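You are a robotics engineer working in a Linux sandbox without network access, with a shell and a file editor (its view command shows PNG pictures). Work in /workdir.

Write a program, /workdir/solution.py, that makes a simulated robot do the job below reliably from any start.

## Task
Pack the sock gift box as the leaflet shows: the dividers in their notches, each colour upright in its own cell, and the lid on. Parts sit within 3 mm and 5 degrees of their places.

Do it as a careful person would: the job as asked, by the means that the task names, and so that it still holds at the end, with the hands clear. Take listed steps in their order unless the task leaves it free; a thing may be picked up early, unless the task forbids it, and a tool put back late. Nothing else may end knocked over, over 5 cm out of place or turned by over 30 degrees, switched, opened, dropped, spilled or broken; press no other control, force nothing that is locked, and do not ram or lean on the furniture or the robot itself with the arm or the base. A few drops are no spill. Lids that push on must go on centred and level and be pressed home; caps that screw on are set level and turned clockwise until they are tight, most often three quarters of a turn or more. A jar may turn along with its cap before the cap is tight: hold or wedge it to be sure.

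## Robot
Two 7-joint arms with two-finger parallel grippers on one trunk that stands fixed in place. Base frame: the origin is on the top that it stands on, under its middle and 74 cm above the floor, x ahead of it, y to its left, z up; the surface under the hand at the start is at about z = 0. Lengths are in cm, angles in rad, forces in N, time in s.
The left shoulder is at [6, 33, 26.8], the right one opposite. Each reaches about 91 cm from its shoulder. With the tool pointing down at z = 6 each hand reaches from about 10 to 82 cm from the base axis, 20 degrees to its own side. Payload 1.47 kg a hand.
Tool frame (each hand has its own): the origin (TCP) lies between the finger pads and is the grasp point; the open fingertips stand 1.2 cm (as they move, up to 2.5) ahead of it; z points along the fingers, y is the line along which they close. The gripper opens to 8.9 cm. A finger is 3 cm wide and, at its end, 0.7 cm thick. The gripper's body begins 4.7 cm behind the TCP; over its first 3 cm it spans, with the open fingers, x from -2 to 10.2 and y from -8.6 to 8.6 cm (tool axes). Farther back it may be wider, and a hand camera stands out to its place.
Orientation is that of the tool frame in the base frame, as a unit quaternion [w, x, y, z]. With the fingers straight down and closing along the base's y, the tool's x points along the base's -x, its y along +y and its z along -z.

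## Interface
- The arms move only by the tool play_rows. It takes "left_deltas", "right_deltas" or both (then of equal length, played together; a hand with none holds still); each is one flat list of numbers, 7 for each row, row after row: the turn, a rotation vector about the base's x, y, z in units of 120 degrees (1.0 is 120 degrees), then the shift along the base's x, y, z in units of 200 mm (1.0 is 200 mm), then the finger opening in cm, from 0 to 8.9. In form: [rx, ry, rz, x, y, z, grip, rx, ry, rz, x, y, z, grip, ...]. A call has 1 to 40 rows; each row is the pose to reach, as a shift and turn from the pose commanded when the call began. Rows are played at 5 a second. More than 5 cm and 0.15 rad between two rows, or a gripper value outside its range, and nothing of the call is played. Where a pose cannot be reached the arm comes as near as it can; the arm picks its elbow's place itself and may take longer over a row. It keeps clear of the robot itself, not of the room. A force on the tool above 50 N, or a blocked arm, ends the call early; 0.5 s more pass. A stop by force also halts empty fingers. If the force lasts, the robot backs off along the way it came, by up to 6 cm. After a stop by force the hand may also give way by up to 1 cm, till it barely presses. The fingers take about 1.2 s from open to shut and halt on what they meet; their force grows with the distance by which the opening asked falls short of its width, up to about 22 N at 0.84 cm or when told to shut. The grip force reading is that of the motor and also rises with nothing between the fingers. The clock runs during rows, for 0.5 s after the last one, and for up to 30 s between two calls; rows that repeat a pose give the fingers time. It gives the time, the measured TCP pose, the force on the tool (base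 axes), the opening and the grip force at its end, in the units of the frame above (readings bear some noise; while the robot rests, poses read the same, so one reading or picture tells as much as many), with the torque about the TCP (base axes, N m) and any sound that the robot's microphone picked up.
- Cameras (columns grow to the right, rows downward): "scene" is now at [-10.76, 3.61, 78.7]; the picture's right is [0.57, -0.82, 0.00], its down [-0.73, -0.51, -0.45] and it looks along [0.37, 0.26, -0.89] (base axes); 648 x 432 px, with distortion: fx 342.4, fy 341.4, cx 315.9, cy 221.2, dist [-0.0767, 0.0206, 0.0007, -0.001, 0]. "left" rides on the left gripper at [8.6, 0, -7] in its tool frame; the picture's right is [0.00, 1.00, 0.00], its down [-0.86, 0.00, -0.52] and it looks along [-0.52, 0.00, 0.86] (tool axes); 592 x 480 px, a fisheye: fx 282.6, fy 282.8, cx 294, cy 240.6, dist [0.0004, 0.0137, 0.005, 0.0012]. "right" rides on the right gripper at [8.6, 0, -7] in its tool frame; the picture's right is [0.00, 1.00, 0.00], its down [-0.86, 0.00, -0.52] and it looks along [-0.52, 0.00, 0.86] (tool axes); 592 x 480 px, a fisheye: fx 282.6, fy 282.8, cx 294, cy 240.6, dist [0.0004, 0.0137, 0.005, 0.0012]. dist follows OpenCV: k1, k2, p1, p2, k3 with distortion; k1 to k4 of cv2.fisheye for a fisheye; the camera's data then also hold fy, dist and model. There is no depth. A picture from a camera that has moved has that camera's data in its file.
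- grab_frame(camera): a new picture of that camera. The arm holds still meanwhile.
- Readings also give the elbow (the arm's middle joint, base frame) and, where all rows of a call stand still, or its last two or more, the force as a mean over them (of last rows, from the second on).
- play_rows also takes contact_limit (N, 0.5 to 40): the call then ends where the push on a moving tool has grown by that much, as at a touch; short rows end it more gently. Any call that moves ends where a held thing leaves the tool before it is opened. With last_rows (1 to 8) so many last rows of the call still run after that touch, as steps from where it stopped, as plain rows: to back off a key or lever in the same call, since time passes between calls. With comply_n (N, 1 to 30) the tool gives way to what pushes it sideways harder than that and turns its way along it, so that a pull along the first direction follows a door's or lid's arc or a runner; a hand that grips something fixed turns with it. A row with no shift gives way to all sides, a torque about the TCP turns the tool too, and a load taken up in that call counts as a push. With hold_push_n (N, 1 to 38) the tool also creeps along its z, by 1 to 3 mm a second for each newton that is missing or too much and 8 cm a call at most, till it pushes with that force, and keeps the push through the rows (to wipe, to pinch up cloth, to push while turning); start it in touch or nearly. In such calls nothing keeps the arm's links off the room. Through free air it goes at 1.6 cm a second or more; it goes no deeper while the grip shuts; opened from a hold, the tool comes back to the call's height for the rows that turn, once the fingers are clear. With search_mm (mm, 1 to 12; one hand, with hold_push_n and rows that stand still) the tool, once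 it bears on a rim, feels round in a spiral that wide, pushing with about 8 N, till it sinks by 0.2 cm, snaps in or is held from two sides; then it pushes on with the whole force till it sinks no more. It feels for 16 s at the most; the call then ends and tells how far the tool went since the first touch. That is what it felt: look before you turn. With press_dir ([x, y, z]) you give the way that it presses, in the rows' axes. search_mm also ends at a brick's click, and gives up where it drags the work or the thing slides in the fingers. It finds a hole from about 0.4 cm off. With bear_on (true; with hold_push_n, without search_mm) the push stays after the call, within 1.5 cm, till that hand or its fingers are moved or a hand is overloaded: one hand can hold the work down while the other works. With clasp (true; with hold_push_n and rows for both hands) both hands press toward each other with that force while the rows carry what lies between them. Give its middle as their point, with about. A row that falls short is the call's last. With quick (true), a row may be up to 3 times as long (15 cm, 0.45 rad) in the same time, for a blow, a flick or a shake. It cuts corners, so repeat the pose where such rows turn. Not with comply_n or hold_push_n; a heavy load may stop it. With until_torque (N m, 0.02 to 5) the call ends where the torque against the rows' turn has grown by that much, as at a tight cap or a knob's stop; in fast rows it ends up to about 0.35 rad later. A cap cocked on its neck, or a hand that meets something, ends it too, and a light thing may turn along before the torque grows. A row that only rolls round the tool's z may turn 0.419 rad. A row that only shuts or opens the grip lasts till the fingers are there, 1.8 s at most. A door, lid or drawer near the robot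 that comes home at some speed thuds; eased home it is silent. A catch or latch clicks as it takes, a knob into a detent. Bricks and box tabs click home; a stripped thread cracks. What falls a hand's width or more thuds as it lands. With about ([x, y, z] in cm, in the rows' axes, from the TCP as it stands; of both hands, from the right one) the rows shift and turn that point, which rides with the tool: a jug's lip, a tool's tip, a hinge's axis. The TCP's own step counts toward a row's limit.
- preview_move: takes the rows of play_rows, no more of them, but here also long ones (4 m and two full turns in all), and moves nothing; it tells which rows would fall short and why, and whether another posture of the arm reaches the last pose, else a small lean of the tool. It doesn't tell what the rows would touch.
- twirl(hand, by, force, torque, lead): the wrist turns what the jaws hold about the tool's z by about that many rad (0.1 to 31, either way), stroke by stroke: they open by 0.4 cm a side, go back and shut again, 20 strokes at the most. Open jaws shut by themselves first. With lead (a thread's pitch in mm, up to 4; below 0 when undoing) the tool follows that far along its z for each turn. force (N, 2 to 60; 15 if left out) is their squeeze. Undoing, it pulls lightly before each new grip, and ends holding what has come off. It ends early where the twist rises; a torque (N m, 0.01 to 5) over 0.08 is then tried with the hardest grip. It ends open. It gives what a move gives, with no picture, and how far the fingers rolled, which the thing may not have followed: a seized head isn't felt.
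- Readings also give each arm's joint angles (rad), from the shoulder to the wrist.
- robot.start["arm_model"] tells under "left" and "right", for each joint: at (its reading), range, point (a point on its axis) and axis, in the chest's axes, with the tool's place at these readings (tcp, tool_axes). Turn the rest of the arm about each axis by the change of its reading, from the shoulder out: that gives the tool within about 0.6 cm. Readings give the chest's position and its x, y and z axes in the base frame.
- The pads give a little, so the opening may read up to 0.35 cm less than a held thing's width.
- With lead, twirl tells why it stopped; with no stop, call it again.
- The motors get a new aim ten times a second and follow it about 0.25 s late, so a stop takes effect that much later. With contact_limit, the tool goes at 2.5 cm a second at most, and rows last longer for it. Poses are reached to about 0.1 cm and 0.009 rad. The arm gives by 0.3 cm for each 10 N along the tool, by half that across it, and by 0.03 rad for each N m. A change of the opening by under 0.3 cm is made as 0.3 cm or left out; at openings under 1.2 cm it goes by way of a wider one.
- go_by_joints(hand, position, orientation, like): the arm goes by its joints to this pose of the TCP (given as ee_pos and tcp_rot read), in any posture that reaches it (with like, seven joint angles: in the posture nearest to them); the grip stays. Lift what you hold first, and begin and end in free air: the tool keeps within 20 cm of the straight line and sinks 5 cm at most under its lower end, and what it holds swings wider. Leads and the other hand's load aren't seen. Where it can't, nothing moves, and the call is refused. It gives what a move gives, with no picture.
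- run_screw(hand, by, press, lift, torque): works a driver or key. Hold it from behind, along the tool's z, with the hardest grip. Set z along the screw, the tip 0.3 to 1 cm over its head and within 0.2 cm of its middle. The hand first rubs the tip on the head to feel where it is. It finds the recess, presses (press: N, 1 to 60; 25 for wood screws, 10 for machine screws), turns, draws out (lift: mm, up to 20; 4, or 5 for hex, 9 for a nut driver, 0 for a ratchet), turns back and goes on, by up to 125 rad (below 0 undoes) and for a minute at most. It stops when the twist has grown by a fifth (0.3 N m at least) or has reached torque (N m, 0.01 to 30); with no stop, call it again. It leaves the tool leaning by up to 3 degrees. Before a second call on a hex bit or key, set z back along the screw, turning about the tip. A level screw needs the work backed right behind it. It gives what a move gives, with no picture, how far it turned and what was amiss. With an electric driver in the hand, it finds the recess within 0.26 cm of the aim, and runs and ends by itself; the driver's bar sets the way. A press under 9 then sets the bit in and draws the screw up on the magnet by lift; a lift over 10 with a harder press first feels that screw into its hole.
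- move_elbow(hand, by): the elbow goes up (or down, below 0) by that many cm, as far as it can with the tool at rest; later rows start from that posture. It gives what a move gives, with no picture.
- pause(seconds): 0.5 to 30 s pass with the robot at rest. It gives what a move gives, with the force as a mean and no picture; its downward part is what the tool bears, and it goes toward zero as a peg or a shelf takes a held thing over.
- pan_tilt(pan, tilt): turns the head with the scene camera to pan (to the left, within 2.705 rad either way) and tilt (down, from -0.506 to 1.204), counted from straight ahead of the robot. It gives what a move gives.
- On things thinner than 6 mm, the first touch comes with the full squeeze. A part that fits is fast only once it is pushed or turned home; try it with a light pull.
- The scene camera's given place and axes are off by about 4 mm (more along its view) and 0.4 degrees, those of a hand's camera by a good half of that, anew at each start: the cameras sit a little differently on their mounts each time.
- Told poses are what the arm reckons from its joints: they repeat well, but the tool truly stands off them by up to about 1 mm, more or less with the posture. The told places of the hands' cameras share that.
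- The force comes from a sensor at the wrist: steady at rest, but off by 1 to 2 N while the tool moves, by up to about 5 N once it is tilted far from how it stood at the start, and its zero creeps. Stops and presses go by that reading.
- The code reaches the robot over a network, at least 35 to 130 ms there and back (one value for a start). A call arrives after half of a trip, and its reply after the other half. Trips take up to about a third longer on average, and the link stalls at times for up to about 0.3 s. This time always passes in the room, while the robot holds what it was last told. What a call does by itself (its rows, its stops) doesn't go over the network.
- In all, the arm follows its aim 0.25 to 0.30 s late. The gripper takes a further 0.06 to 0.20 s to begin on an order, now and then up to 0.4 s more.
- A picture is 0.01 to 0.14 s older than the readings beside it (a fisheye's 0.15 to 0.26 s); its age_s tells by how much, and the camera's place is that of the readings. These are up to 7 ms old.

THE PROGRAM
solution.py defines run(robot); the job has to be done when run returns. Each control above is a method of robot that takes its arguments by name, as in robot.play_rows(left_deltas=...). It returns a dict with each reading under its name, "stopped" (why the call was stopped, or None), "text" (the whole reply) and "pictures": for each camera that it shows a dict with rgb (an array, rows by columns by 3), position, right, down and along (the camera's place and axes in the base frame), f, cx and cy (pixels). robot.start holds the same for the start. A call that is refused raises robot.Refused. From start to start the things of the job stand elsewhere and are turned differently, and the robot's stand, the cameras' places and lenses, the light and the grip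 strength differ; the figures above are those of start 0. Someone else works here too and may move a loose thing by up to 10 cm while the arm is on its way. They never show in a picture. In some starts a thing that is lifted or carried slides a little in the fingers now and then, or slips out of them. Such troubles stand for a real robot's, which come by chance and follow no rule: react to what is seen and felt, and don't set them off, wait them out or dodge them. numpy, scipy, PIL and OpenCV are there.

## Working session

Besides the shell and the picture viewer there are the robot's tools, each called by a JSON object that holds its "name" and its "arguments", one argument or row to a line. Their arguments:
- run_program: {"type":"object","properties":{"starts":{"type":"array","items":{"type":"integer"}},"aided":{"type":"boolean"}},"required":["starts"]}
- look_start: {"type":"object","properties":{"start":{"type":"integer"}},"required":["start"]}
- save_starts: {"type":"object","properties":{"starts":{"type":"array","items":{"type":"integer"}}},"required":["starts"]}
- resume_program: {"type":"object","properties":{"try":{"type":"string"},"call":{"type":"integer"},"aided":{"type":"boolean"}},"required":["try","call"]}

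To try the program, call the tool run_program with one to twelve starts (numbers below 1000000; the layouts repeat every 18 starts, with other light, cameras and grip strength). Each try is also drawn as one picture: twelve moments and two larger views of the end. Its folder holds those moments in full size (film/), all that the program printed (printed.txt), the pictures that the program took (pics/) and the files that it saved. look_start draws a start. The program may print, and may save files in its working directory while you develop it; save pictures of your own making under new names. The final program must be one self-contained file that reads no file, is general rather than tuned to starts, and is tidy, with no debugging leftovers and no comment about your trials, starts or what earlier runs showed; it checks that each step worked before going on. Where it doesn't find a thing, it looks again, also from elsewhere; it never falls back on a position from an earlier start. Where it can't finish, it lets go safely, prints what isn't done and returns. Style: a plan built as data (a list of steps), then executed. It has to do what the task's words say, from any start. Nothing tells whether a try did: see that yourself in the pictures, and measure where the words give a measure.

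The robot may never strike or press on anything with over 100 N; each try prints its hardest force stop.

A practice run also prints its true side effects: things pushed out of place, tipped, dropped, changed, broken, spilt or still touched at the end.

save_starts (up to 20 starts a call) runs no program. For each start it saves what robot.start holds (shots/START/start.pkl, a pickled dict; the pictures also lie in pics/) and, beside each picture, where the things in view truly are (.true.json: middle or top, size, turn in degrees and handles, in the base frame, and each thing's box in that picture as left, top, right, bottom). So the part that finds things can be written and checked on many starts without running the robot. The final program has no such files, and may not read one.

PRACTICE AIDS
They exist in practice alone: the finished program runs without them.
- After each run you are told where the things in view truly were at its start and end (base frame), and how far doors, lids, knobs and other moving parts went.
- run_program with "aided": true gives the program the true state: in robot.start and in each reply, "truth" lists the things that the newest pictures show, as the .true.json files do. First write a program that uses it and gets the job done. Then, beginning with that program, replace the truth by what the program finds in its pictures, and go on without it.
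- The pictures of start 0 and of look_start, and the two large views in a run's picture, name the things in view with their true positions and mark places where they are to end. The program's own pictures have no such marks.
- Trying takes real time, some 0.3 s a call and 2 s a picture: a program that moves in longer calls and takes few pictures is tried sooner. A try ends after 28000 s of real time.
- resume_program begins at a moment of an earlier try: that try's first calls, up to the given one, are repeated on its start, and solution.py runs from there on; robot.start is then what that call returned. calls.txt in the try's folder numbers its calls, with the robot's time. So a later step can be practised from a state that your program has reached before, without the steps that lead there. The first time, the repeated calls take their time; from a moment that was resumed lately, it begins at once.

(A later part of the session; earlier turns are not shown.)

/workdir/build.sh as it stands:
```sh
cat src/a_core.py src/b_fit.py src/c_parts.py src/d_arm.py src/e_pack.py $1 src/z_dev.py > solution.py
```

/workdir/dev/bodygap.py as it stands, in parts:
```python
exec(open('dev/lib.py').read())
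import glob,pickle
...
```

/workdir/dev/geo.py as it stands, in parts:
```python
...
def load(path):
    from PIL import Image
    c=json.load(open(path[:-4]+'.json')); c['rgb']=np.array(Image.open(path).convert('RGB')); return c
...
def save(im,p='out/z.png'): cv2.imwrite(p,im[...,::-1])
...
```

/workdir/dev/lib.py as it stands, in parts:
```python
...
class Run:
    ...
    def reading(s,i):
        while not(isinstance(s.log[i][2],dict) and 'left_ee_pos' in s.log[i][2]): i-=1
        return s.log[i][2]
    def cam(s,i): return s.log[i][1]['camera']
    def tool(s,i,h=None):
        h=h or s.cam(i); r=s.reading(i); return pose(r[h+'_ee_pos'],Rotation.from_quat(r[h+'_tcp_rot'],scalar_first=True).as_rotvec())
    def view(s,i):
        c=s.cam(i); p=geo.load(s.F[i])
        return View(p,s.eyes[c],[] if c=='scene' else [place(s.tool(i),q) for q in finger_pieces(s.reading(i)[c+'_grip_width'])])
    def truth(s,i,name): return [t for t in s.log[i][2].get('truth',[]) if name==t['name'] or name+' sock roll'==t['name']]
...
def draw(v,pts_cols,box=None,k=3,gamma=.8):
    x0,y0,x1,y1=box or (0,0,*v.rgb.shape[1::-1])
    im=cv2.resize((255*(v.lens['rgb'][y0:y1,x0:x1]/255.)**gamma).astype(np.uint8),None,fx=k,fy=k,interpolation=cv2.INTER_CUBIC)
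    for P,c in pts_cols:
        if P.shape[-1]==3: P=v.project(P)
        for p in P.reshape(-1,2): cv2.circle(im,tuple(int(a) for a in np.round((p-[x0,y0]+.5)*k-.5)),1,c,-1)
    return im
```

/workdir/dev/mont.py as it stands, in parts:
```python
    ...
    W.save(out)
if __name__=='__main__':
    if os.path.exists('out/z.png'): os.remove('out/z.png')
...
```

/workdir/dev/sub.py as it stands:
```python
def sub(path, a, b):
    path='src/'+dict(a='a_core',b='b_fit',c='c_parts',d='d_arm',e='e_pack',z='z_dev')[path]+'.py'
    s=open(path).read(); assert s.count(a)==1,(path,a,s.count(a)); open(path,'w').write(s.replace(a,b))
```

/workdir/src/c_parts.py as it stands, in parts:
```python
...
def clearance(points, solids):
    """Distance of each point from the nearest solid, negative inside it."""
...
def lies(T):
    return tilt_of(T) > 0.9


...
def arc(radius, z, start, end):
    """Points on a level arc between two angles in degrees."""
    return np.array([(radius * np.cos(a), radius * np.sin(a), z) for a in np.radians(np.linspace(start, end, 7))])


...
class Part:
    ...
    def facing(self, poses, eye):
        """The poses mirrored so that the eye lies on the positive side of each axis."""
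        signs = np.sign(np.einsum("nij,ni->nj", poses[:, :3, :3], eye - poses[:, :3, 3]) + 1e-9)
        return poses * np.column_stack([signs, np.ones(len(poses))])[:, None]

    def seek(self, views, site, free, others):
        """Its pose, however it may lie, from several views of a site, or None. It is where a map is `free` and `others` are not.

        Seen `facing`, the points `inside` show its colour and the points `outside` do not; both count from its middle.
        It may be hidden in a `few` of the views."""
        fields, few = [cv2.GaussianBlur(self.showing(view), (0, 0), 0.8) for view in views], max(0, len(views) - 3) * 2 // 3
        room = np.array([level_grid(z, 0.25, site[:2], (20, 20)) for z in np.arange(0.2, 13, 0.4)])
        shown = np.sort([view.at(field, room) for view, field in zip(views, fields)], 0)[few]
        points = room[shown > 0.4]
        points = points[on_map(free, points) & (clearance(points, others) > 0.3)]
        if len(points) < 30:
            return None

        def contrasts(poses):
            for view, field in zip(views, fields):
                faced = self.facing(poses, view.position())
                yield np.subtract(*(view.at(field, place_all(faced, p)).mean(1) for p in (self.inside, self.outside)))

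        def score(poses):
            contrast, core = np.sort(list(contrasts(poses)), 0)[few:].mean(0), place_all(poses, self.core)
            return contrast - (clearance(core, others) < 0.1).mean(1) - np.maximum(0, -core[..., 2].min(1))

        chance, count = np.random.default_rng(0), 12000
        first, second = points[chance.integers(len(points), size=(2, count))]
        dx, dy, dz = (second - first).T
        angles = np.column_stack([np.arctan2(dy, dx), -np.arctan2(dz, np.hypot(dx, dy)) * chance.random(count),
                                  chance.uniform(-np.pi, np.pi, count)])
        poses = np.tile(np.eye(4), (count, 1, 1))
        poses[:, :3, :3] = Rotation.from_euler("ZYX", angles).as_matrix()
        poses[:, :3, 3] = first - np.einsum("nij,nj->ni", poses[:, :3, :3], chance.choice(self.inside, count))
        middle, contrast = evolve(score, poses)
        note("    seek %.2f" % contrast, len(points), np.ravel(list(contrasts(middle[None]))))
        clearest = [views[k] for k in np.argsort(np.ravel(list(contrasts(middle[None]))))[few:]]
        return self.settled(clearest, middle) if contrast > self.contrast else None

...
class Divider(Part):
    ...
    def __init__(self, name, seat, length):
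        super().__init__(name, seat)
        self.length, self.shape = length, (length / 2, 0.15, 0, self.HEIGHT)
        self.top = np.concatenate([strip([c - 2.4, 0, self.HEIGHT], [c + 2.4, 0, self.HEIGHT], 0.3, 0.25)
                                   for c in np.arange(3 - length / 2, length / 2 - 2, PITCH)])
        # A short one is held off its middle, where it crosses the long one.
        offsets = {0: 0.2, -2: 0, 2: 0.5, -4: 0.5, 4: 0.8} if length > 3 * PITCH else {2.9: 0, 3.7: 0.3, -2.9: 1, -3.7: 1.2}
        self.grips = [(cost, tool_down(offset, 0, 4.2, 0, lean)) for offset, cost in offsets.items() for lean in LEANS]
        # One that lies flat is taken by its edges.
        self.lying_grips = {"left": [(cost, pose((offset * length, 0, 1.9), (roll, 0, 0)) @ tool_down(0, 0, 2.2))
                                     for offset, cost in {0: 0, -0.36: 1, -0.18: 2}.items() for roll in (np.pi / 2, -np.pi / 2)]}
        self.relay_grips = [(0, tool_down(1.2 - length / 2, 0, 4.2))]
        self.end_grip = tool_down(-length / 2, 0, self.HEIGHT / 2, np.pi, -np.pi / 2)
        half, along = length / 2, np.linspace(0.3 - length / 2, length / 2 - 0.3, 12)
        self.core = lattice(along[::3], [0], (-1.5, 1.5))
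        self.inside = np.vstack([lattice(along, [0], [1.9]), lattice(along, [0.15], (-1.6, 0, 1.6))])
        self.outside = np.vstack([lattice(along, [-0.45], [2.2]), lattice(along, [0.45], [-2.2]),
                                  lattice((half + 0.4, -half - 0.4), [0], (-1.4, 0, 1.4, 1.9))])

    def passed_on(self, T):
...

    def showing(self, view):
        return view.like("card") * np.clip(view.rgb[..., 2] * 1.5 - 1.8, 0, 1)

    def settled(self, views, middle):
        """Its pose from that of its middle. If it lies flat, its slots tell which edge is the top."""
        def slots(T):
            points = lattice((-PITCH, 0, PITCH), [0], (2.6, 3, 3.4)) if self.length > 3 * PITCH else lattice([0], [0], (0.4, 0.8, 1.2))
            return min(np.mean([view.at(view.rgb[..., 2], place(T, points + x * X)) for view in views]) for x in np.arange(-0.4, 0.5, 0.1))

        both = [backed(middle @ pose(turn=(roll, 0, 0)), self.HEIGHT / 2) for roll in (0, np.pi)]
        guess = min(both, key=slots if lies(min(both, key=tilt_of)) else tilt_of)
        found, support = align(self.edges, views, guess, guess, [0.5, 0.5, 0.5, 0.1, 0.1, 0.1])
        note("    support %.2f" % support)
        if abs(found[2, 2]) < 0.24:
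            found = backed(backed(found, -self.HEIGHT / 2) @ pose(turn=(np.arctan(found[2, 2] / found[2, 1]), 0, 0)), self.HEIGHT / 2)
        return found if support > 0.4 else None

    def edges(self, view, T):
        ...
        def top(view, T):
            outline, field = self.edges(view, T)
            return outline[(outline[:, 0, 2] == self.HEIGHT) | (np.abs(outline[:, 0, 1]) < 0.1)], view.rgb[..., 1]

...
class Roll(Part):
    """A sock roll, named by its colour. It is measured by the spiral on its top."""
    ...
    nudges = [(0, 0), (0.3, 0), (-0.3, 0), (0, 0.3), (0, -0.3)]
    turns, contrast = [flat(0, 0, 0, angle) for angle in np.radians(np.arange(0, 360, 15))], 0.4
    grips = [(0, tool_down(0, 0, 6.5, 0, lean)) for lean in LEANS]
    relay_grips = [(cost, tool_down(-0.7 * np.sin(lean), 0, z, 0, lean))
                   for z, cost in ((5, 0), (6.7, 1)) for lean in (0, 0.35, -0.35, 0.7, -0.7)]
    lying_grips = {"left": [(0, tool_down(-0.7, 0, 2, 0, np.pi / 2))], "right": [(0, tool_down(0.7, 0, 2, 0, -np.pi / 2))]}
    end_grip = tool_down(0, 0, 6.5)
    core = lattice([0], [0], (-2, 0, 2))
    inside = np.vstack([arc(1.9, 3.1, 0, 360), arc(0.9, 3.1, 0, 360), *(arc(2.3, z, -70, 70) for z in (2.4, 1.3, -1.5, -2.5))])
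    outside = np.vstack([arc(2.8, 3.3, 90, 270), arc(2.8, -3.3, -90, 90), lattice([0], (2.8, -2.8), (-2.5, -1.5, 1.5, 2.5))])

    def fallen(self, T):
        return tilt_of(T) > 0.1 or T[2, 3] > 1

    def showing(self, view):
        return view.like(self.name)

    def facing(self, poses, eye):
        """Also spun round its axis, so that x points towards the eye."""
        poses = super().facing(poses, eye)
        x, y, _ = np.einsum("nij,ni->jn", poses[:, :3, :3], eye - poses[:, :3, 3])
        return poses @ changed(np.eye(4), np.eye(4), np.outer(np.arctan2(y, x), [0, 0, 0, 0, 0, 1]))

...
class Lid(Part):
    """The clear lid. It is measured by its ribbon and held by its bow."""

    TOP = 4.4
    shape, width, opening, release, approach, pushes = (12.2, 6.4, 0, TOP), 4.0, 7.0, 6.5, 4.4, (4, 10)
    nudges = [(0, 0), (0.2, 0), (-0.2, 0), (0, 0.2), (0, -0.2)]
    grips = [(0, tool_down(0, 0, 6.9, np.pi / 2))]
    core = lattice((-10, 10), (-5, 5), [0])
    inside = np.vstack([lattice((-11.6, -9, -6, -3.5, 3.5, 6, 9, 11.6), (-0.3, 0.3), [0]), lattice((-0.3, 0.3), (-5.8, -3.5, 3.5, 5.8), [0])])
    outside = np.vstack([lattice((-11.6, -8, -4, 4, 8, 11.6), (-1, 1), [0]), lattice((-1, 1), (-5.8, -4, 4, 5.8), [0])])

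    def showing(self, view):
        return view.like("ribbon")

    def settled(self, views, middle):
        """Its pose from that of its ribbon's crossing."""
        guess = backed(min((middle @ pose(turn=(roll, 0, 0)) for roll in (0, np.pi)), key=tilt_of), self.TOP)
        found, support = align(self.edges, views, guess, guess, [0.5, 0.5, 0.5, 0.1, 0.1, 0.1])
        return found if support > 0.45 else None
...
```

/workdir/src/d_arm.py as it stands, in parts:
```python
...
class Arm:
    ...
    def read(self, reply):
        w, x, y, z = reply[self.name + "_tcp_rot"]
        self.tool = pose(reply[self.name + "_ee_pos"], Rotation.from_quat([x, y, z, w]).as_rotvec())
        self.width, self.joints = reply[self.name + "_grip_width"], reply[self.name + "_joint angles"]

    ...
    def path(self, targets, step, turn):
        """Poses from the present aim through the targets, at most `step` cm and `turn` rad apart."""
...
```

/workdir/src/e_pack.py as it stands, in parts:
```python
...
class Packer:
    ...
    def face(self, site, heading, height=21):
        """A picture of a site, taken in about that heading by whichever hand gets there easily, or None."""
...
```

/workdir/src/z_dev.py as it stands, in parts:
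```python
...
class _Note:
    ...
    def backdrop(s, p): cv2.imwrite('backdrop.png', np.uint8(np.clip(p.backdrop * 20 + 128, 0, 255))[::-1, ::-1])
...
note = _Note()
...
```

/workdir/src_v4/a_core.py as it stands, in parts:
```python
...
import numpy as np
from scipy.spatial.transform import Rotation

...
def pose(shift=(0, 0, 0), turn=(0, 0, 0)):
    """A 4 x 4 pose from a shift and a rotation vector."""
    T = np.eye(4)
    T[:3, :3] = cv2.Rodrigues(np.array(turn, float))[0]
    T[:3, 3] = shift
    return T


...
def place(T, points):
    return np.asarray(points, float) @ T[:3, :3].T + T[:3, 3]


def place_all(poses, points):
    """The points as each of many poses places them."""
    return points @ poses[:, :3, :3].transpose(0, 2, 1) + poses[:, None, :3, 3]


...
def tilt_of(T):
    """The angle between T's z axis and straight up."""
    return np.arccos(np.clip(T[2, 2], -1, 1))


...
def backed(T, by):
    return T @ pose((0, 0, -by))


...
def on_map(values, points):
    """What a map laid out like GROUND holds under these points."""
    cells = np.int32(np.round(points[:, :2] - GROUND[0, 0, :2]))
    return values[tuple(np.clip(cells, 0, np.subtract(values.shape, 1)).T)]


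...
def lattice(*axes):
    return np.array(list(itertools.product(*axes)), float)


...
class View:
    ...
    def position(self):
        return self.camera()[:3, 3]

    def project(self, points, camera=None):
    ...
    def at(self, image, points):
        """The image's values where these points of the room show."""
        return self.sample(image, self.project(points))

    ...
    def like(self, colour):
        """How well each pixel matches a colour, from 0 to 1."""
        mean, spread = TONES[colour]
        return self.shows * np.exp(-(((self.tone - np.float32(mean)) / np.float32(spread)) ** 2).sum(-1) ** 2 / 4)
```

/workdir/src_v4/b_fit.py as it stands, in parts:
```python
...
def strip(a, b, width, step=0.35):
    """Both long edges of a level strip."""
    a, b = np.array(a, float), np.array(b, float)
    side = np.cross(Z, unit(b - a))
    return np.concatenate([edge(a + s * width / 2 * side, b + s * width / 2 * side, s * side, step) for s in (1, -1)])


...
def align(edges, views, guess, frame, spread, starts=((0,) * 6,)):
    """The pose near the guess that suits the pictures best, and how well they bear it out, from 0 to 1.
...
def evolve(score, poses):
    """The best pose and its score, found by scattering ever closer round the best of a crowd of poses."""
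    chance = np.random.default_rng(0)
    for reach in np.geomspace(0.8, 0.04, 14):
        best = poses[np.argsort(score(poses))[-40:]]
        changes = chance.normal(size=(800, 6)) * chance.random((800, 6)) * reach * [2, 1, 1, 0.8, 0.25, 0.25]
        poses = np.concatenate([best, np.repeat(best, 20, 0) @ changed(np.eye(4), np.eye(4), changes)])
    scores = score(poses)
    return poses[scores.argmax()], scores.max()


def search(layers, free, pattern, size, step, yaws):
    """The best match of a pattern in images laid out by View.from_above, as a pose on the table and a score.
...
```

View /workdir/out/z.png

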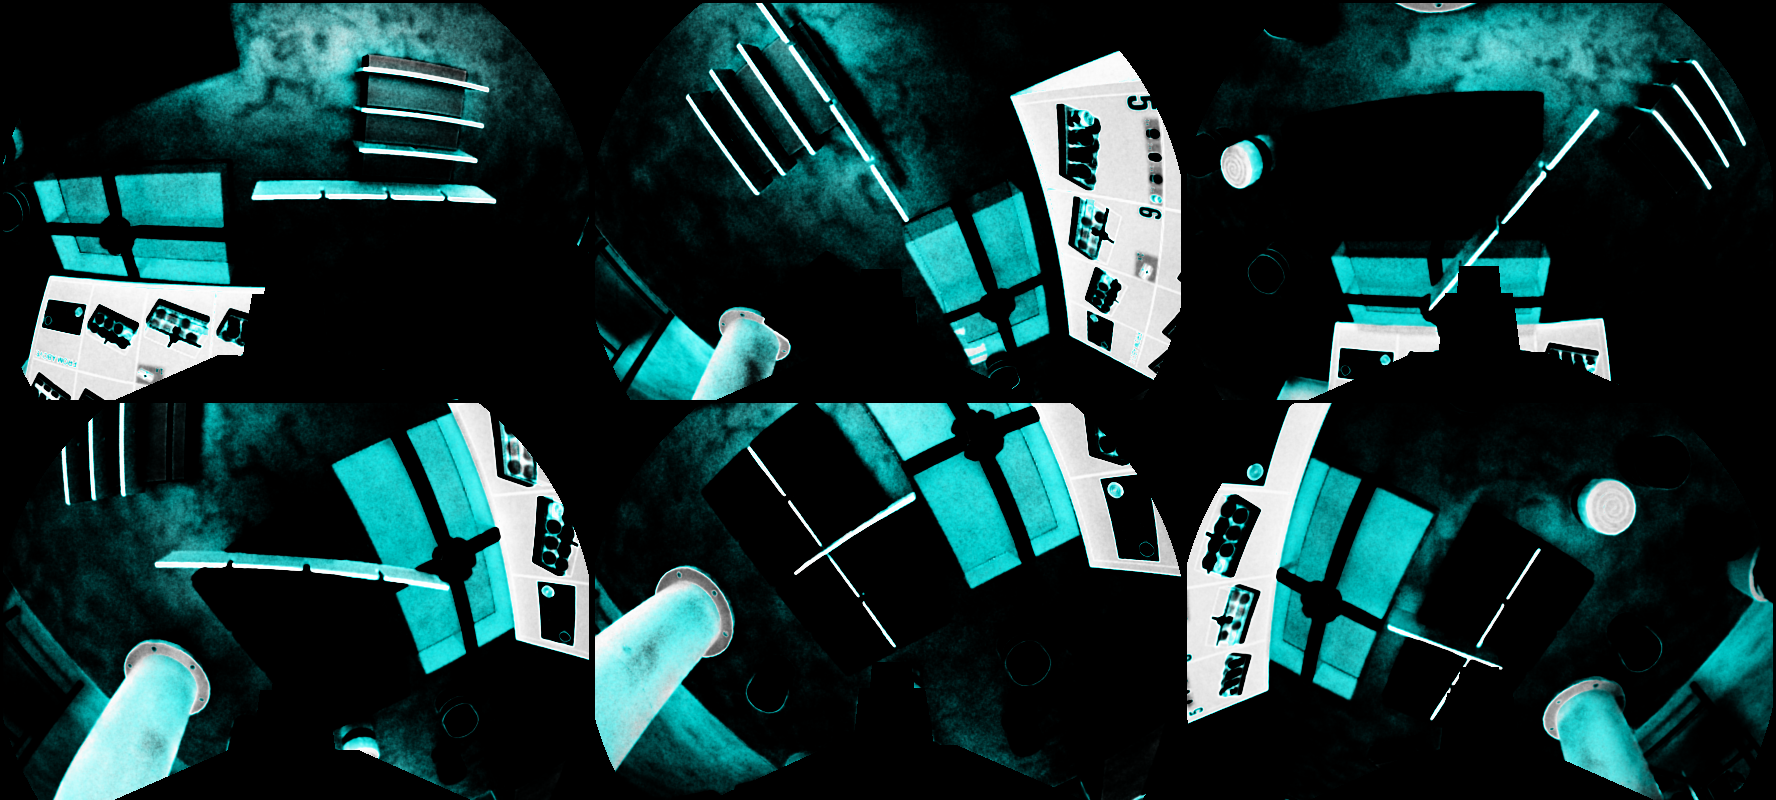

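```bash
cd /workdir; cp -r src src_v5; cat > /tmp/e.py <<'E'
exec(open('dev/sub.py').read())
sub('c','''        Seen `facing`, the points `inside` show its colour and the points `outside` do not; both count from its middle.
        It may be hidden in a `few` of the views."""''','''        Seen `facing`, one of the sets of points `inside` shows its colour and none of the sets `outside` does; they count
        from its middle. It may be hidden in a `few` of the views."""''')
sub('c','''        shown = np.sort([view.at(field, room) for view, field in zip(views, fields)], 0)[few]
        points = room[shown > 0.4]
        points = points[on_map(free, points) & (clearance(points, others) > 0.3)]
        if len(points) < 30:
            return None
''','''        shown = np.sort([view.at(field, room) for view, field in zip(views, fields)], 0)[few] > 0.4
        points, rarity = room[shown], 1 / uniform_filter(np.float32(shown), (9, 15, 15))[shown]
        rarity *= on_map(free, points) & (clearance(points, others) > 0.3)
        if np.count_nonzero(rarity) < 30:
            return None
''')
sub('c','''                yield np.subtract(*(view.at(field, place_all(faced, p)).mean(1) for p in (self.inside, self.outside)))
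''','''                yield np.subtract(*(np.max([view.at(field, place_all(faced, p)).mean(1) for p in sets], 0)
                                    for sets in (self.inside, self.outside)))
''')
sub('c','''            return contrast - (clearance(core, others) < 0.1).mean(1) - np.maximum(0, -core[..., 2].min(1))
''','''            return (contrast - (clearance(core, others) < 0.1).mean(1) - np.maximum(0, -core[..., 2].min(1)) +
                    0.05 * np.abs(poses[:, 2, 2]))
''')
sub('c','''        first, second = points[chance.integers(len(points), size=(2, count))]
        dx, dy, dz = (second - first).T
''','''        first, second = chance.choice(points, (2, 20 * count), p=rarity / rarity.sum())
        close = np.argsort(np.linalg.norm(second - first, axis=1) > 2 * np.abs(self.inside[0]).max(), kind="stable")[:count]
        first, (dx, dy, dz) = first[close], (second - first)[close].T
''')
sub('c','''chance.choice(self.inside, count))''','''chance.choice(self.inside[0], count))''')
sub('c','''        self.inside = np.vstack([lattice(along, [0], [1.9]), lattice(along, [0.15], (-1.6, 0, 1.6))])
        self.outside = np.vstack([lattice(along, [-0.45], [2.2]), lattice(along, [0.45], [-2.2]),
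                                  lattice((half + 0.4, -half - 0.4), [0], (-1.4, 0, 1.4, 1.9))])
''','''        top, face = lattice(np.linspace(0.3 - half, half - 0.3, 30), [0], [1.9]), lattice(along, [0.15], (-1.6, 0, 1.6))
        self.inside = [np.vstack([top, face[::7]]), face]    # the face of an upright one lies in shade
        self.outside = [lattice(along, [-0.45], [2.2]), lattice(along, [0.45], [-2.2]),
                        *(lattice([end, 1.03 * end], [0], (0, 1.9)) for end in (half + 0.4, -half - 0.4))]
''')
sub('c','''    inside = np.vstack([arc(1.9, 3.1, 0, 360), arc(0.9, 3.1, 0, 360), *(arc(2.3, z, -70, 70) for z in (2.4, 1.3, -1.5, -2.5))])
    outside = np.vstack([arc(2.8, 3.3, 90, 270), arc(2.8, -3.3, -90, 90), lattice([0], (2.8, -2.8), (-2.5, -1.5, 1.5, 2.5))])
''','''    inside = [np.vstack([arc(1.9, 3.1, 0, 360), arc(0.9, 3.1, 0, 360), *(arc(2.3, z, -70, 70) for z in (2.4, 1.3, -1.5, -2.5))])]
    outside = [np.vstack([arc(2.8, 3.3, 90, 270), arc(2.8, -3.3, -90, 90), lattice([0], (2.8, -2.8), (-2.5, -1.5, 1.5, 2.5))])]
''')
sub('c','''    inside = np.vstack([lattice((-11.6, -9, -6, -3.5, 3.5, 6, 9, 11.6), (-0.3, 0.3), [0]), lattice((-0.3, 0.3), (-5.8, -3.5, 3.5, 5.8), [0])])
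    outside = np.vstack([lattice((-11.6, -8, -4, 4, 8, 11.6), (-1, 1), [0]), lattice((-1, 1), (-5.8, -4, 4, 5.8), [0])])
''','''    inside = [np.vstack([lattice((-11.6, -9, -6, -3.5, 3.5, 6, 9, 11.6), (-0.3, 0.3), [0]), lattice((-0.3, 0.3), (-5.8, -3.5, 3.5, 5.8), [0])])]
    outside = [np.vstack([lattice((-11.6, -8, -4, 4, 8, 11.6), (-1, 1), [0]), lattice((-1, 1), (-5.8, -4, 4, 5.8), [0])])]
''')
sub('a','''from scipy.spatial.transform''','''from scipy.ndimage import uniform_filter
from scipy.spatial.transform''')
E
python /tmp/e.py; sh build.sh
cat > dev/tseek.py <<'E'
# replay recorded 3D seeks:  tseek.py PATTERN [name filter]
exec(open('dev/lib.py').read())
import glob,pickle
def mk(name):
    return Divider(name,np.eye(4),23.5 if 'long' in name else 11.9) if 'divider' in name else Lid(name,np.eye(4)) if name=='lid' else Roll(name,np.eye(4))
def cases(pat,flt=''):
    for f in sorted(glob.glob(f'runs/{pat}/seeks.pkl')):
        d=os.path.dirname(f); R=None; seen=set(); prev=0
        for s in pickle.load(open(f,'rb')):
            lo,prev=prev,s['i']
            if flt not in s['name']: continue
            R=R or Run(d[6:8]+'_'+d.split('start')[1])
            ok=lambda i: R.cam(i)!='scene' and abs(R.tool(i)[2,3]-21)<.3 and R.reading(i)[R.cam(i)+'_grip_width']<.1
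            idx=[i for i in sorted(R.F) if i<=s['i'] and ok(i)][-s['n']:] if 'n' in s else [i for i in sorted(R.F) if lo<i<=s['i'] and ok(i) and i>s['i']-25][-3:]
            T={tuple(t['centre']):t for i in idx for t in R.log[i][2].get('truth',[]) if s['name'] in t['name']}
            oth=s['others']
            T=[t for t in T.values() if 'divider' not in t['name'] or clearance(np.array([t['centre']]),oth[3:])[0]>.15]
            t=min(T,key=lambda t:np.linalg.norm(np.subtract(t['centre'],s['site'])[:2])) if T else None
            key=(s['name'],tuple(np.round(t['centre'])) if t else None,tuple(np.round(np.array(s['site'][:2])/8)),len(idx))
            if key in seen or len(idx)<2: continue
            seen.add(key); yield d[5:],R,s,idx,t
if __name__=='__main__':
    for d,R,s,idx,t in cases(*sys.argv[1:]):
        part=mk(s['name']); note.r=type('L',(),dict(_log=[0]))(); note.lines=[]
        bd=(cv2.imread(R.dir+'/backdrop.png',0)[::-1,::-1].astype(float)-128)/20
        t0=time.time(); P=part.seek([R.view(i) for i in idx],s['site'],bd>2,s['others'])
        c=None if P is None else place(P,[0,0,dict(Divider=1.9,Roll=3.1,Lid=3.2)[type(part).__name__]])
        L=[l.split() for l in note.lines]
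        print(d[1:3]+d[9:],s['i'],s['name'][:5],len(idx),' '.join(l[2] for l in L),'d%.0f'%np.linalg.norm(np.subtract(t['centre'],s['site'])[:2]) if t else '','T',t and (t['centre'][2],t['tilt']),None if P is None else (np.round(c-(t['centre'] if t else 0),1).tolist(),round(np.degrees(tilt_of(P)))),flush=True)
E
(python dev/tseek.py '025_start[23]*' divider > /tmp/s1.txt 2>&1 & python dev/tseek.py '025_start[45]*' divider > /tmp/s2.txt 2>&1; wait); cat /tmp/s1.txt /tmp/s2.txt
```

```text
2520 63 long  2 0.86 1.00 d9 T (4.2, 0) ([0.0, 0.0, -0.2], 0)
2520 69 long  4 0.33  T None None
2520 122 long  2 0.68 1.00  T None ([38.0, 53.3, 4.0], 0)
2520 134 long  5 0.84 0.93 d0 T (4.2, 0) ([0.0, 0.1, -0.1], 0)
2520 170 long  4 0.33 d40 T (4.2, 0) None
2520 212 long  3 0.38 d29 T (4.2, 0) None
2520 266 long  6 0.42 d29 T (4.2, 0) None
2520 294 long  2 0.72 1.00 d1 T (4.2, 0) ([-0.1, 0.1, -0.1], 0)
2520 360 long  4 0.74 0.92 d4 T (4.2, 0) ([-0.0, 0.0, -0.2], 0)
2527 92 short 2 0.87 0.67 d3 T (2.5, 90) ([-0.1, 0.2, 0.0], 90)
2527 108 short 4 0.86 0.67 d2 T (2.5, 90) ([-0.1, 0.2, 0.0], 90)
2527 152 short 2 0.89 0.67 d2 T (2.5, 90) ([-0.0, 0.1, -0.1], 90)
2527 206 short 3 0.58 0.61 d5 T (1.9, 0) ([-2.6, -1.5, 0.1], 5)
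2527 306 short 3 0.95 0.48 d13 T (0.2, 90) ([0.1, 0.2, -0.1], 90)
2527 314 short 5 0.96 0.56 d2 T (0.2, 90) ([0.1, 0.2, -0.1], 90)
2529 67 long  3 0.70 0.84 d2 T (3.6, 7) ([0.1, 0.0, -0.0], 7)
2529 81 long  6 0.72 0.71 d2 T (3.6, 7) ([-0.3, -0.1, 0.0], 14)
2529 178 short 3 0.93 0.67 d4 T (4.5, 90) ([0.1, -0.0, 0.1], 90)
2529 192 short 6 0.97 0.67 d2 T (4.5, 90) ([0.1, -0.0, -0.0], 90)
2529 242 short 3 0.97 0.67 d1 T (4.5, 90) ([0.1, -0.0, 0.0], 90)
2529 256 short 6 0.98 0.67 d2 T (4.5, 90) ([0.1, -0.0, -0.0], 90)
2532 66 long  3 0.66 0.55 d3 T (6.3, 0) ([0.7, 1.0, 0.5], 40)
2532 79 long  6 0.81 0.92 d3 T (6.3, 0) ([0.0, -0.0, 0.0], 0)
2532 101 long  3 0.70 0.81 d9 T (6.3, 0) ([0.4, 0.5, 0.2], 22)
2532 114 long  6 0.75 0.80 d9 T (6.3, 0) ([-0.0, -0.0, 0.0], 0)
2532 131 long  2 0.67 0.98 d14 T (6.3, 0) ([0.0, -0.0, -0.1], 0)
2532 147 long  4 0.74 0.89 d14 T (6.3, 0) ([0.0, -0.0, -0.0], 0)
2532 160 long  3 0.24 d33 T (6.3, 0) None
2532 174 long  6 0.43 d33 T (6.3, 0) None
2532 183 long  3 0.23 d58 T (6.3, 0) None
2532 192 long  6 0.26 d58 T (6.3, 0) None
2532 256 long  4 0.59 0.94 d25 T (6.3, 0) ([0.0, -0.1, -0.1], 0)
2549 93 short 2 0.83 0.67 d3 T (2.9, 73) ([0.1, 0.1, 0.1], 74)
2549 109 short 4 0.70 0.24 d2 T (2.9, 73) None
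2549 215 short 2 0.72 0.67 d2 T (2.5, 90) ([0.1, 0.0, 0.1], 90)
2549 231 short 4 0.69 0.67 d2 T (2.5, 90) ([0.1, 0.0, 0.1], 90)
2550 64 long  2 0.81 0.88 d2 T (3.1, 0) ([0.0, 0.0, 0.0], 0)
2550 131 short 3 0.83 0.74 d6 T (4.6, 7) ([-0.0, 0.1, -0.1], 6)
2550 144 short 6 0.81 0.64 d6 T (4.6, 7) ([-0.0, 0.9, 0.1], 29)
2550 170 short 3 0.80 0.87 d3 T (4.6, 7) ([0.0, 0.1, -0.1], 7)
2550 182 short 6 0.82 0.82 d3 T (4.6, 7) ([0.0, 0.0, -0.1], 7)
2550 276 short 2 0.93 0.67 d1 T (3.1, 0) ([-3.9, -0.7, -0.6], 90)
2550 327 short 3 0.70 0.42 d33 T (2.5, 90) ([6.8, -30.2, 0.4], 52)
2550 340 short 6 0.78 0.77 d33 T (2.5, 90) ([6.8, -31.3, -0.2], 13)
2550 357 short 2 0.84 0.67 d13 T (2.5, 90) ([-0.1, -0.0, 0.1], 90)
2550 373 short 4 0.88 0.67 d2 T (2.5, 90) ([-0.0, 0.0, 0.1], 90)
2550 404 short 2 0.73 0.67 d5 T (0.2, 90) ([0.0, 0.0, 0.0], 90)
2550 420 short 4 0.84 0.67 d2 T (0.2, 90) ([0.0, 0.1, 0.1], 90)
2550 442 short 2 0.87 0.67 d1 T (0.2, 90) ([-0.0, 0.1, -0.0], 90)
2550 457 short 4 0.91 0.67 d2 T (0.2, 90) ([-0.0, 0.1, -0.0], 90)
2551 65 long  3 0.39 d6 T (0.2, 90) None
2551 77 long  6 0.99 0.69 d6 T (0.2, 90) ([0.0, 0.0, -0.1], 90)
2551 114 long  3 0.82 0.73 d7 T (0.2, 90) ([-0.0, 0.1, 0.1], 90)
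2551 126 long  6 0.97 0.69 d2 T (0.2, 90) ([-0.0, 0.0, -0.0], 90)
2551 234 short 3 0.98 0.68 d7 T (3.8, 105) ([-0.1, 0.1, -0.0], 90)
2551 250 short 6 0.99 0.60 d2 T (3.8, 105) ([-0.1, 0.1, -0.0], 105)
2551 312 short 3 0.98 0.66 d4 T (0.2, 90) ([-0.0, 0.1, -0.0], 90)
2551 326 short 6 0.99 0.67 d2 T (0.2, 90) ([-0.0, 0.0, -0.1], 90)
2551 391 short 3 0.81 0.59 d4 T (0.2, 90) ([0.0, 0.0, -0.0], 90)
2551 427 short 3 0.87 0.64 d5 T (0.2, 90) ([-0.0, 0.0, -0.1], 90)
2551 438 short 5 0.98 0.62 d2 T (0.2, 90) ([-0.0, 0.1, -0.0], 90)
2552 65 long  3 0.96 0.69 d3 T (3.5, 91) ([-0.0, 0.0, -0.0], 90)
2552 97 long  3 0.91 0.69 d17 T (3.5, 91) ([-0.0, -0.0, 0.1], 90)
2552 110 long  6 0.96 0.69 d2 T (3.5, 91) ([-0.0, 0.0, -0.1], 90)
2552 254 short 2 0.91 0.65 d2 T (3.1, 7) ([-0.3, -0.2, 0.1], 17)
2552 294 short 3 0.97 0.67 d3 T (4.4, 90) ([-0.0, -0.1, -0.1], 90)
2552 307 short 6 0.99 0.67 d2 T (4.4, 90) ([-0.0, -0.1, -0.0], 90)
```

```bash
cd /workdir; cat > /tmp/e.py <<'E'
exec(open('dev/sub.py').read())
sub('c','''        """Its pose from that of its middle. If it lies flat, its slots tell which edge is the top."""''',
'''        """Its pose from that of its middle. If it lies flat, its slots tell which edge is the top.
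        The top edge alone leaves its lean open, so it is also tried upright."""''')
sub('c','''        found, support = align(self.edges, views, guess, guess, [0.5, 0.5, 0.5, 0.1, 0.1, 0.1])
        note("    support %.2f" % support)
        if abs(found[2, 2]) < 0.24:
            found = backed(backed(found, -self.HEIGHT / 2) @ pose(turn=(np.arctan(found[2, 2] / found[2, 1]), 0, 0)), self.HEIGHT / 2)
        return found if support > 0.4 else None
''','''        upright = self.rolled(guess, -np.arctan2(guess[2, 1], guess[2, 2]), self.HEIGHT)
        fits = [align(self.edges, views, T, backed(T, -self.HEIGHT), [0.5, 0.5, 0.5, 0.1, 0.1, 0.1]) for T in (upright, guess)]
        found, support = max(fits, key=lambda result: result[1] + 0.05 * result[0][2, 2])
        note("    support %.2f" % support)
        if abs(found[2, 2]) < 0.24:
            found = self.rolled(found, np.arctan(found[2, 2] / found[2, 1]), self.HEIGHT / 2)
        return found if support > 0.4 else None

    @staticmethod
    def rolled(T, angle, height):
        """The pose turned round its length, at that height."""
        return backed(backed(T, -height) @ pose(turn=(angle, 0, 0)), height)
''')
E
python /tmp/e.py; sh build.sh
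cat > /tmp/a.py <<'E'
exec(open('dev/tseek.py').read().split("if __name__")[0])
ims=[]
for pat,ii in [(a.split(':')[0],int(a.split(':')[1])) for a in sys.argv[1:]]:
  for d,R,s,idx,t in cases(pat):
    if s['i']!=ii: continue
    part=mk(s['name']); note.r=type('L',(),dict(_log=[0]))(); note.lines=[]
    bd=(cv2.imread(R.dir+'/backdrop.png',0)[::-1,::-1].astype(float)-128)/20
    V=[R.view(i) for i in idx]; got=[]
    st=part.settled; part.settled=lambda v,m:(got.append(m),st(v,m))[1]
    P=part.seek(V,s['site'],bd>2,s['others']); print(d,ii,t,note.lines,got and got[0][:3,3])
    for v in V[:6]:
        m=got[0]; c=np.int32(v.project(m[:3,3]).clip([100,100],[492,380]))
        pts=[(place(part.facing(m[None],v.position())[0],np.vstack(part.inside)),(0,255,0)),(place(part.facing(m[None],v.position())[0],np.vstack(part.outside)),(255,0,255))]
        ims.append(draw(v,pts,(c[0]-100,c[1]-100,c[0]+100,c[1]+100),2))
while len(ims)%4: ims.append(0*ims[0])
geo.save(np.vstack([np.hstack(ims[k:k+4]) for k in range(0,len(ims),4)]))
E
cp /tmp/a.py dev/vseek.py; python dev/vseek.py 025_start49:109 025_start27:206 025_start50:327
```

```text
025_start49 109 {'name': 'short divider', 'centre': [25.3, 56.0, 2.9], 'size': [11.9, 0.3, 3.8], 'yaw': -84.0, 'tilt': 73, 'foot_top_z': [2.2, 3.6]} ['0     seek 0.70 9386 [0.676 0.728 0.718 0.554]', '0     support 0.17'] [31.883 56.378  3.839]
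025_start27 206 {'name': 'short divider', 'centre': [30.4, 40.9, 1.9], 'size': [11.9, 0.3, 3.8], 'yaw': -148.0, 'tilt': 0, 'foot_top_z': [0.0, 3.8]} ['0     seek 0.58 9224 [0.577 0.787 0.226]', '0     support 0.04'] [29.336 40.638  1.929]
025_start50 327 {'name': 'short divider', 'centre': [19.3, 61.6, 2.5], 'size': [11.9, 0.3, 3.8], 'yaw': -125.0, 'tilt': 90, 'foot_top_z': [2.3, 2.6]} ['0     seek 0.70 2972 [0.697 0.604 0.714]', '0     support 0.82'] [25.885 31.425  3.131]
```

View /workdir/out/z.png

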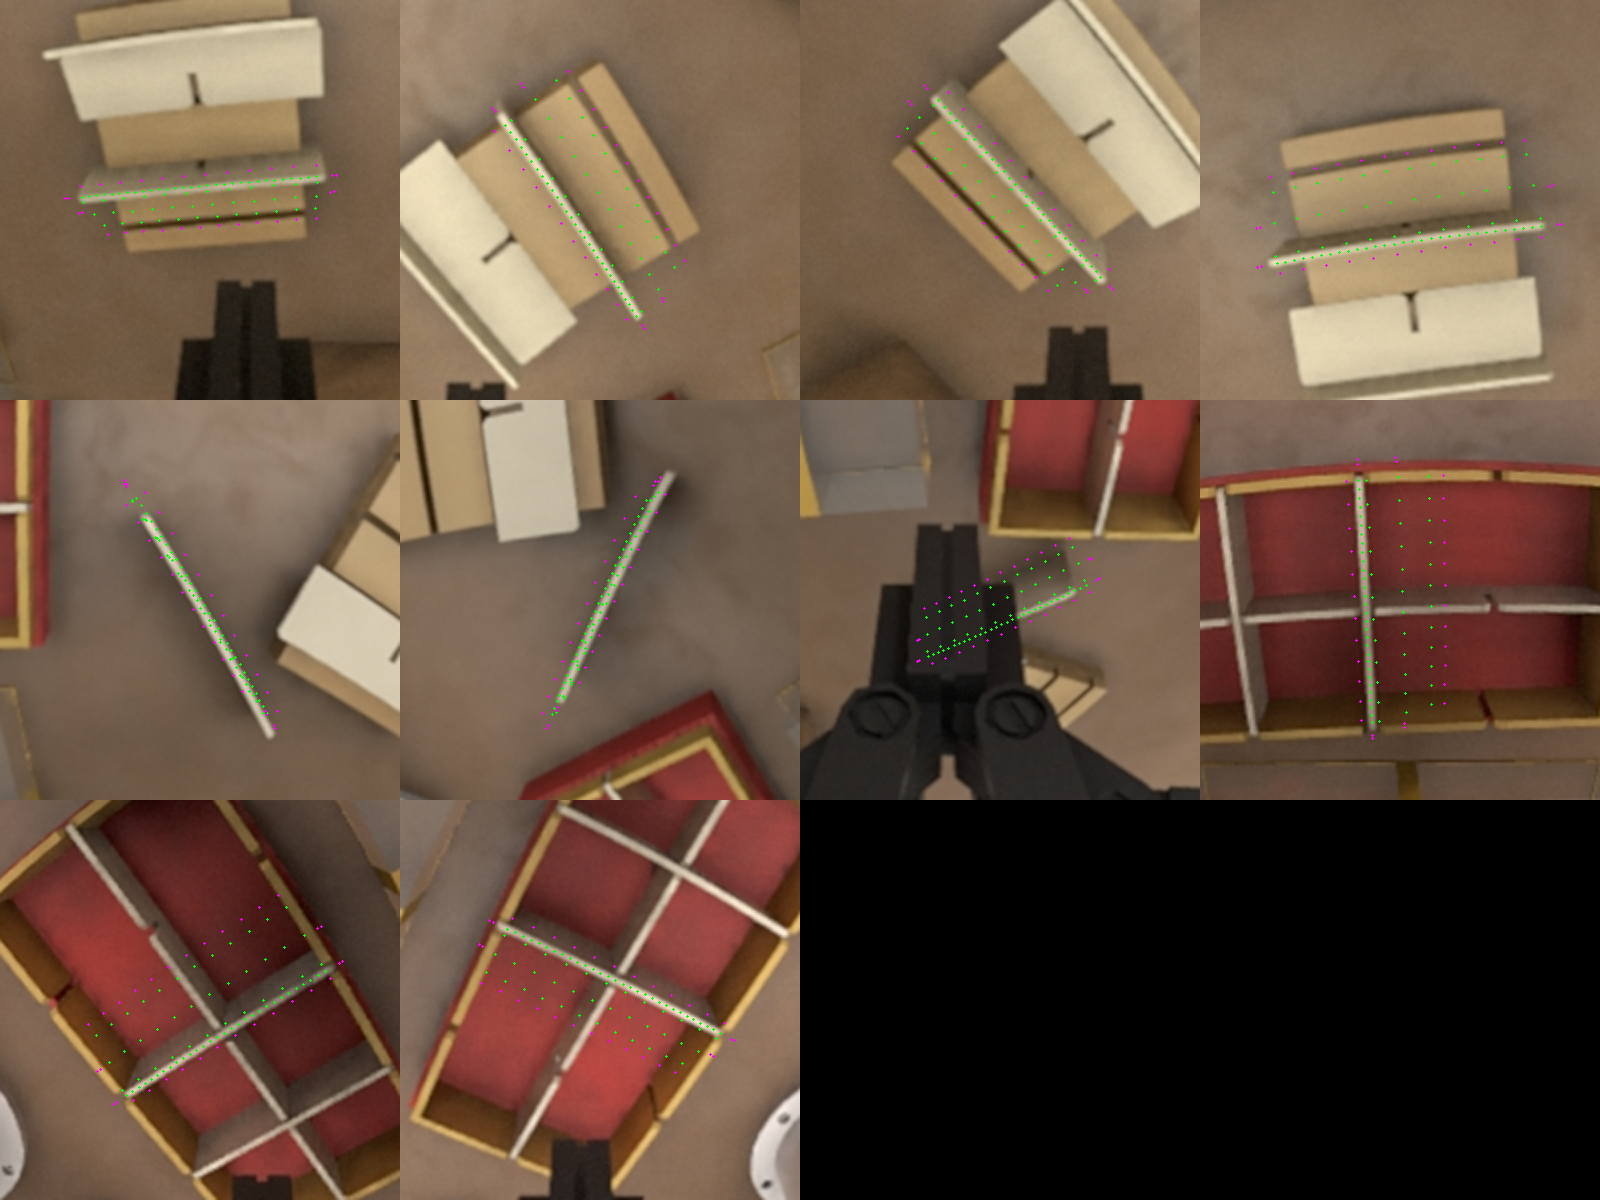

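```bash
cd /workdir; cat > /tmp/e.py <<'E'
exec(open('dev/sub.py').read())
sub('c','''    def showing(self, view):
        return view.like("card") * np.clip(view.rgb[..., 2] * 1.5 - 1.8, 0, 1)
''','''    def showing(self, view, others):
        """Bright card, without the top edges of the other dividers."""
        card = view.like("card") * np.clip(view.rgb[..., 2] * 1.5 - 1.8, 0, 1)
        tops = [np.int32(view.project(place(T, lattice(np.linspace(-half, half, 9), [0], [height]))).round())
                for T, (half, _, _, height) in others if height == self.HEIGHT]
        explained = cv2.polylines(np.zeros(card.shape, np.uint8), tops, False, 1, 9)
        return np.where(explained, cv2.morphologyEx(card, cv2.MORPH_OPEN, np.ones((9, 9))), card)
''')
sub('c','''    def showing(self, view):
        return view.like(self.name)''','''    def showing(self, view, others):
        return view.like(self.name)''')
sub('c','''    def showing(self, view):
        return view.like("ribbon")''','''    def showing(self, view, others):
        return view.like("ribbon")''')
sub('c','''self.showing(view), (0, 0), 0.8)''','''self.showing(view, others), (0, 0), 0.8)''')
sub('b','''    for reach in np.geomspace(0.8, 0.04, 14):''','''    for reach in np.tile(np.geomspace(0.8, 0.04, 12), 2):''')
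E
python /tmp/e.py; sh build.sh
sed -i "s/if __name__=='__main__':/def fmt(d,s,idx,t,P,part):\n    pass\nif __name__=='__main__':/" dev/tseek.py
time (python dev/tseek.py '025_start[23]*' divider > /tmp/s1.txt 2>&1 & python dev/tseek.py '025_start[45]*' divider > /tmp/s2.txt 2>&1; wait)
cat > dev/bad.py <<'E'
import sys,re
n=0
for l in sys.stdin:
    m=re.search(r'T \(([-\d.]+), (\d+)\) \(\[(.*)\], (\d+)\)',l); d=re.search(r' d(\d+) ',l)
    if m and max(abs(float(x)) for x in m[3].split(','))<=.25 and abs(int(m[2])-int(m[4]))<5: n+=1
    elif l.strip().endswith('None') and (not d or int(d[1])>22): pass
    else: print(l,end='')
print('good',n)
E
cat /tmp/s1.txt /tmp/s2.txt | python dev/bad.py
```

```text
2550 276 short 2 0.93 0.67 d1 T (3.1, 0) ([-3.9, -0.7, -0.6], 90)
2550 404 short 2 0.73 0.64 d5 T (0.2, 90) ([1.7, -1.2, -1.7], 12)
2551 65 long  3 0.33 d6 T (0.2, 90) None
2551 114 long  3 0.82 0.74 d7 T (0.2, 90) ([-1.1, 0.0, -1.7], 19)
2551 234 short 3 0.99 0.68 d7 T (3.8, 105) ([-0.1, 0.1, -0.0], 90)
2552 254 short 2 0.91 0.39 d2 T (3.1, 7) None
good 50
real	0m53.364s
user	1m35.238s
sys	0m7.802s
```

```bash
cd /workdir; cat > /tmp/e.py <<'E'
exec(open('dev/sub.py').read())
sub('c','''        upright = self.rolled(guess, -np.arctan2(guess[2, 1], guess[2, 2]), self.HEIGHT)
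        fits = [align(self.edges, views, T, backed(T, -self.HEIGHT), [0.5, 0.5, 0.5, 0.1, 0.1, 0.1]) for T in (upright, guess)]
''','''        guesses = [guess] if lies(guess) else [guess, self.rolled(guess, -np.arctan(guess[2, 1] / guess[2, 2]), self.HEIGHT)]
        fits = [align(self.edges, views, T, backed(T, -self.HEIGHT), [0.5, 0.5, 0.5, 0.1, 0.1, 0.1]) for T in guesses]
''')
E
python /tmp/e.py; sh build.sh; python dev/vseek.py 025_start52:254 025_start51:65
```

```text
025_start52 254 {'name': 'short divider', 'centre': [23.8, 45.9, 3.1], 'size': [11.9, 0.3, 3.8], 'yaw': -82.0, 'tilt': 7, 'foot_top_z': [1.2, 5.0]} ['0     seek 0.91 14945 [0.896 0.819]', '0     support 0.39'] [23.957 45.749  2.97 ]
025_start51 65 {'name': 'long divider', 'centre': [26.6, 46.0, 0.2], 'size': [23.5, 0.3, 3.8], 'yaw': -92.0, 'tilt': 90, 'foot_top_z': [0.0, 0.3]} ['0     seek 0.33 4262 [0.707 0.017 0.167]'] []Traceback (most recent call last):
  File "/workdir/dev/vseek.py", line 12, in <module>
    m=got[0]; c=np.int32(v.project(m[:3,3]).clip([100,100],[492,380]))
      ~~~^^^
IndexError: list index out of range
```

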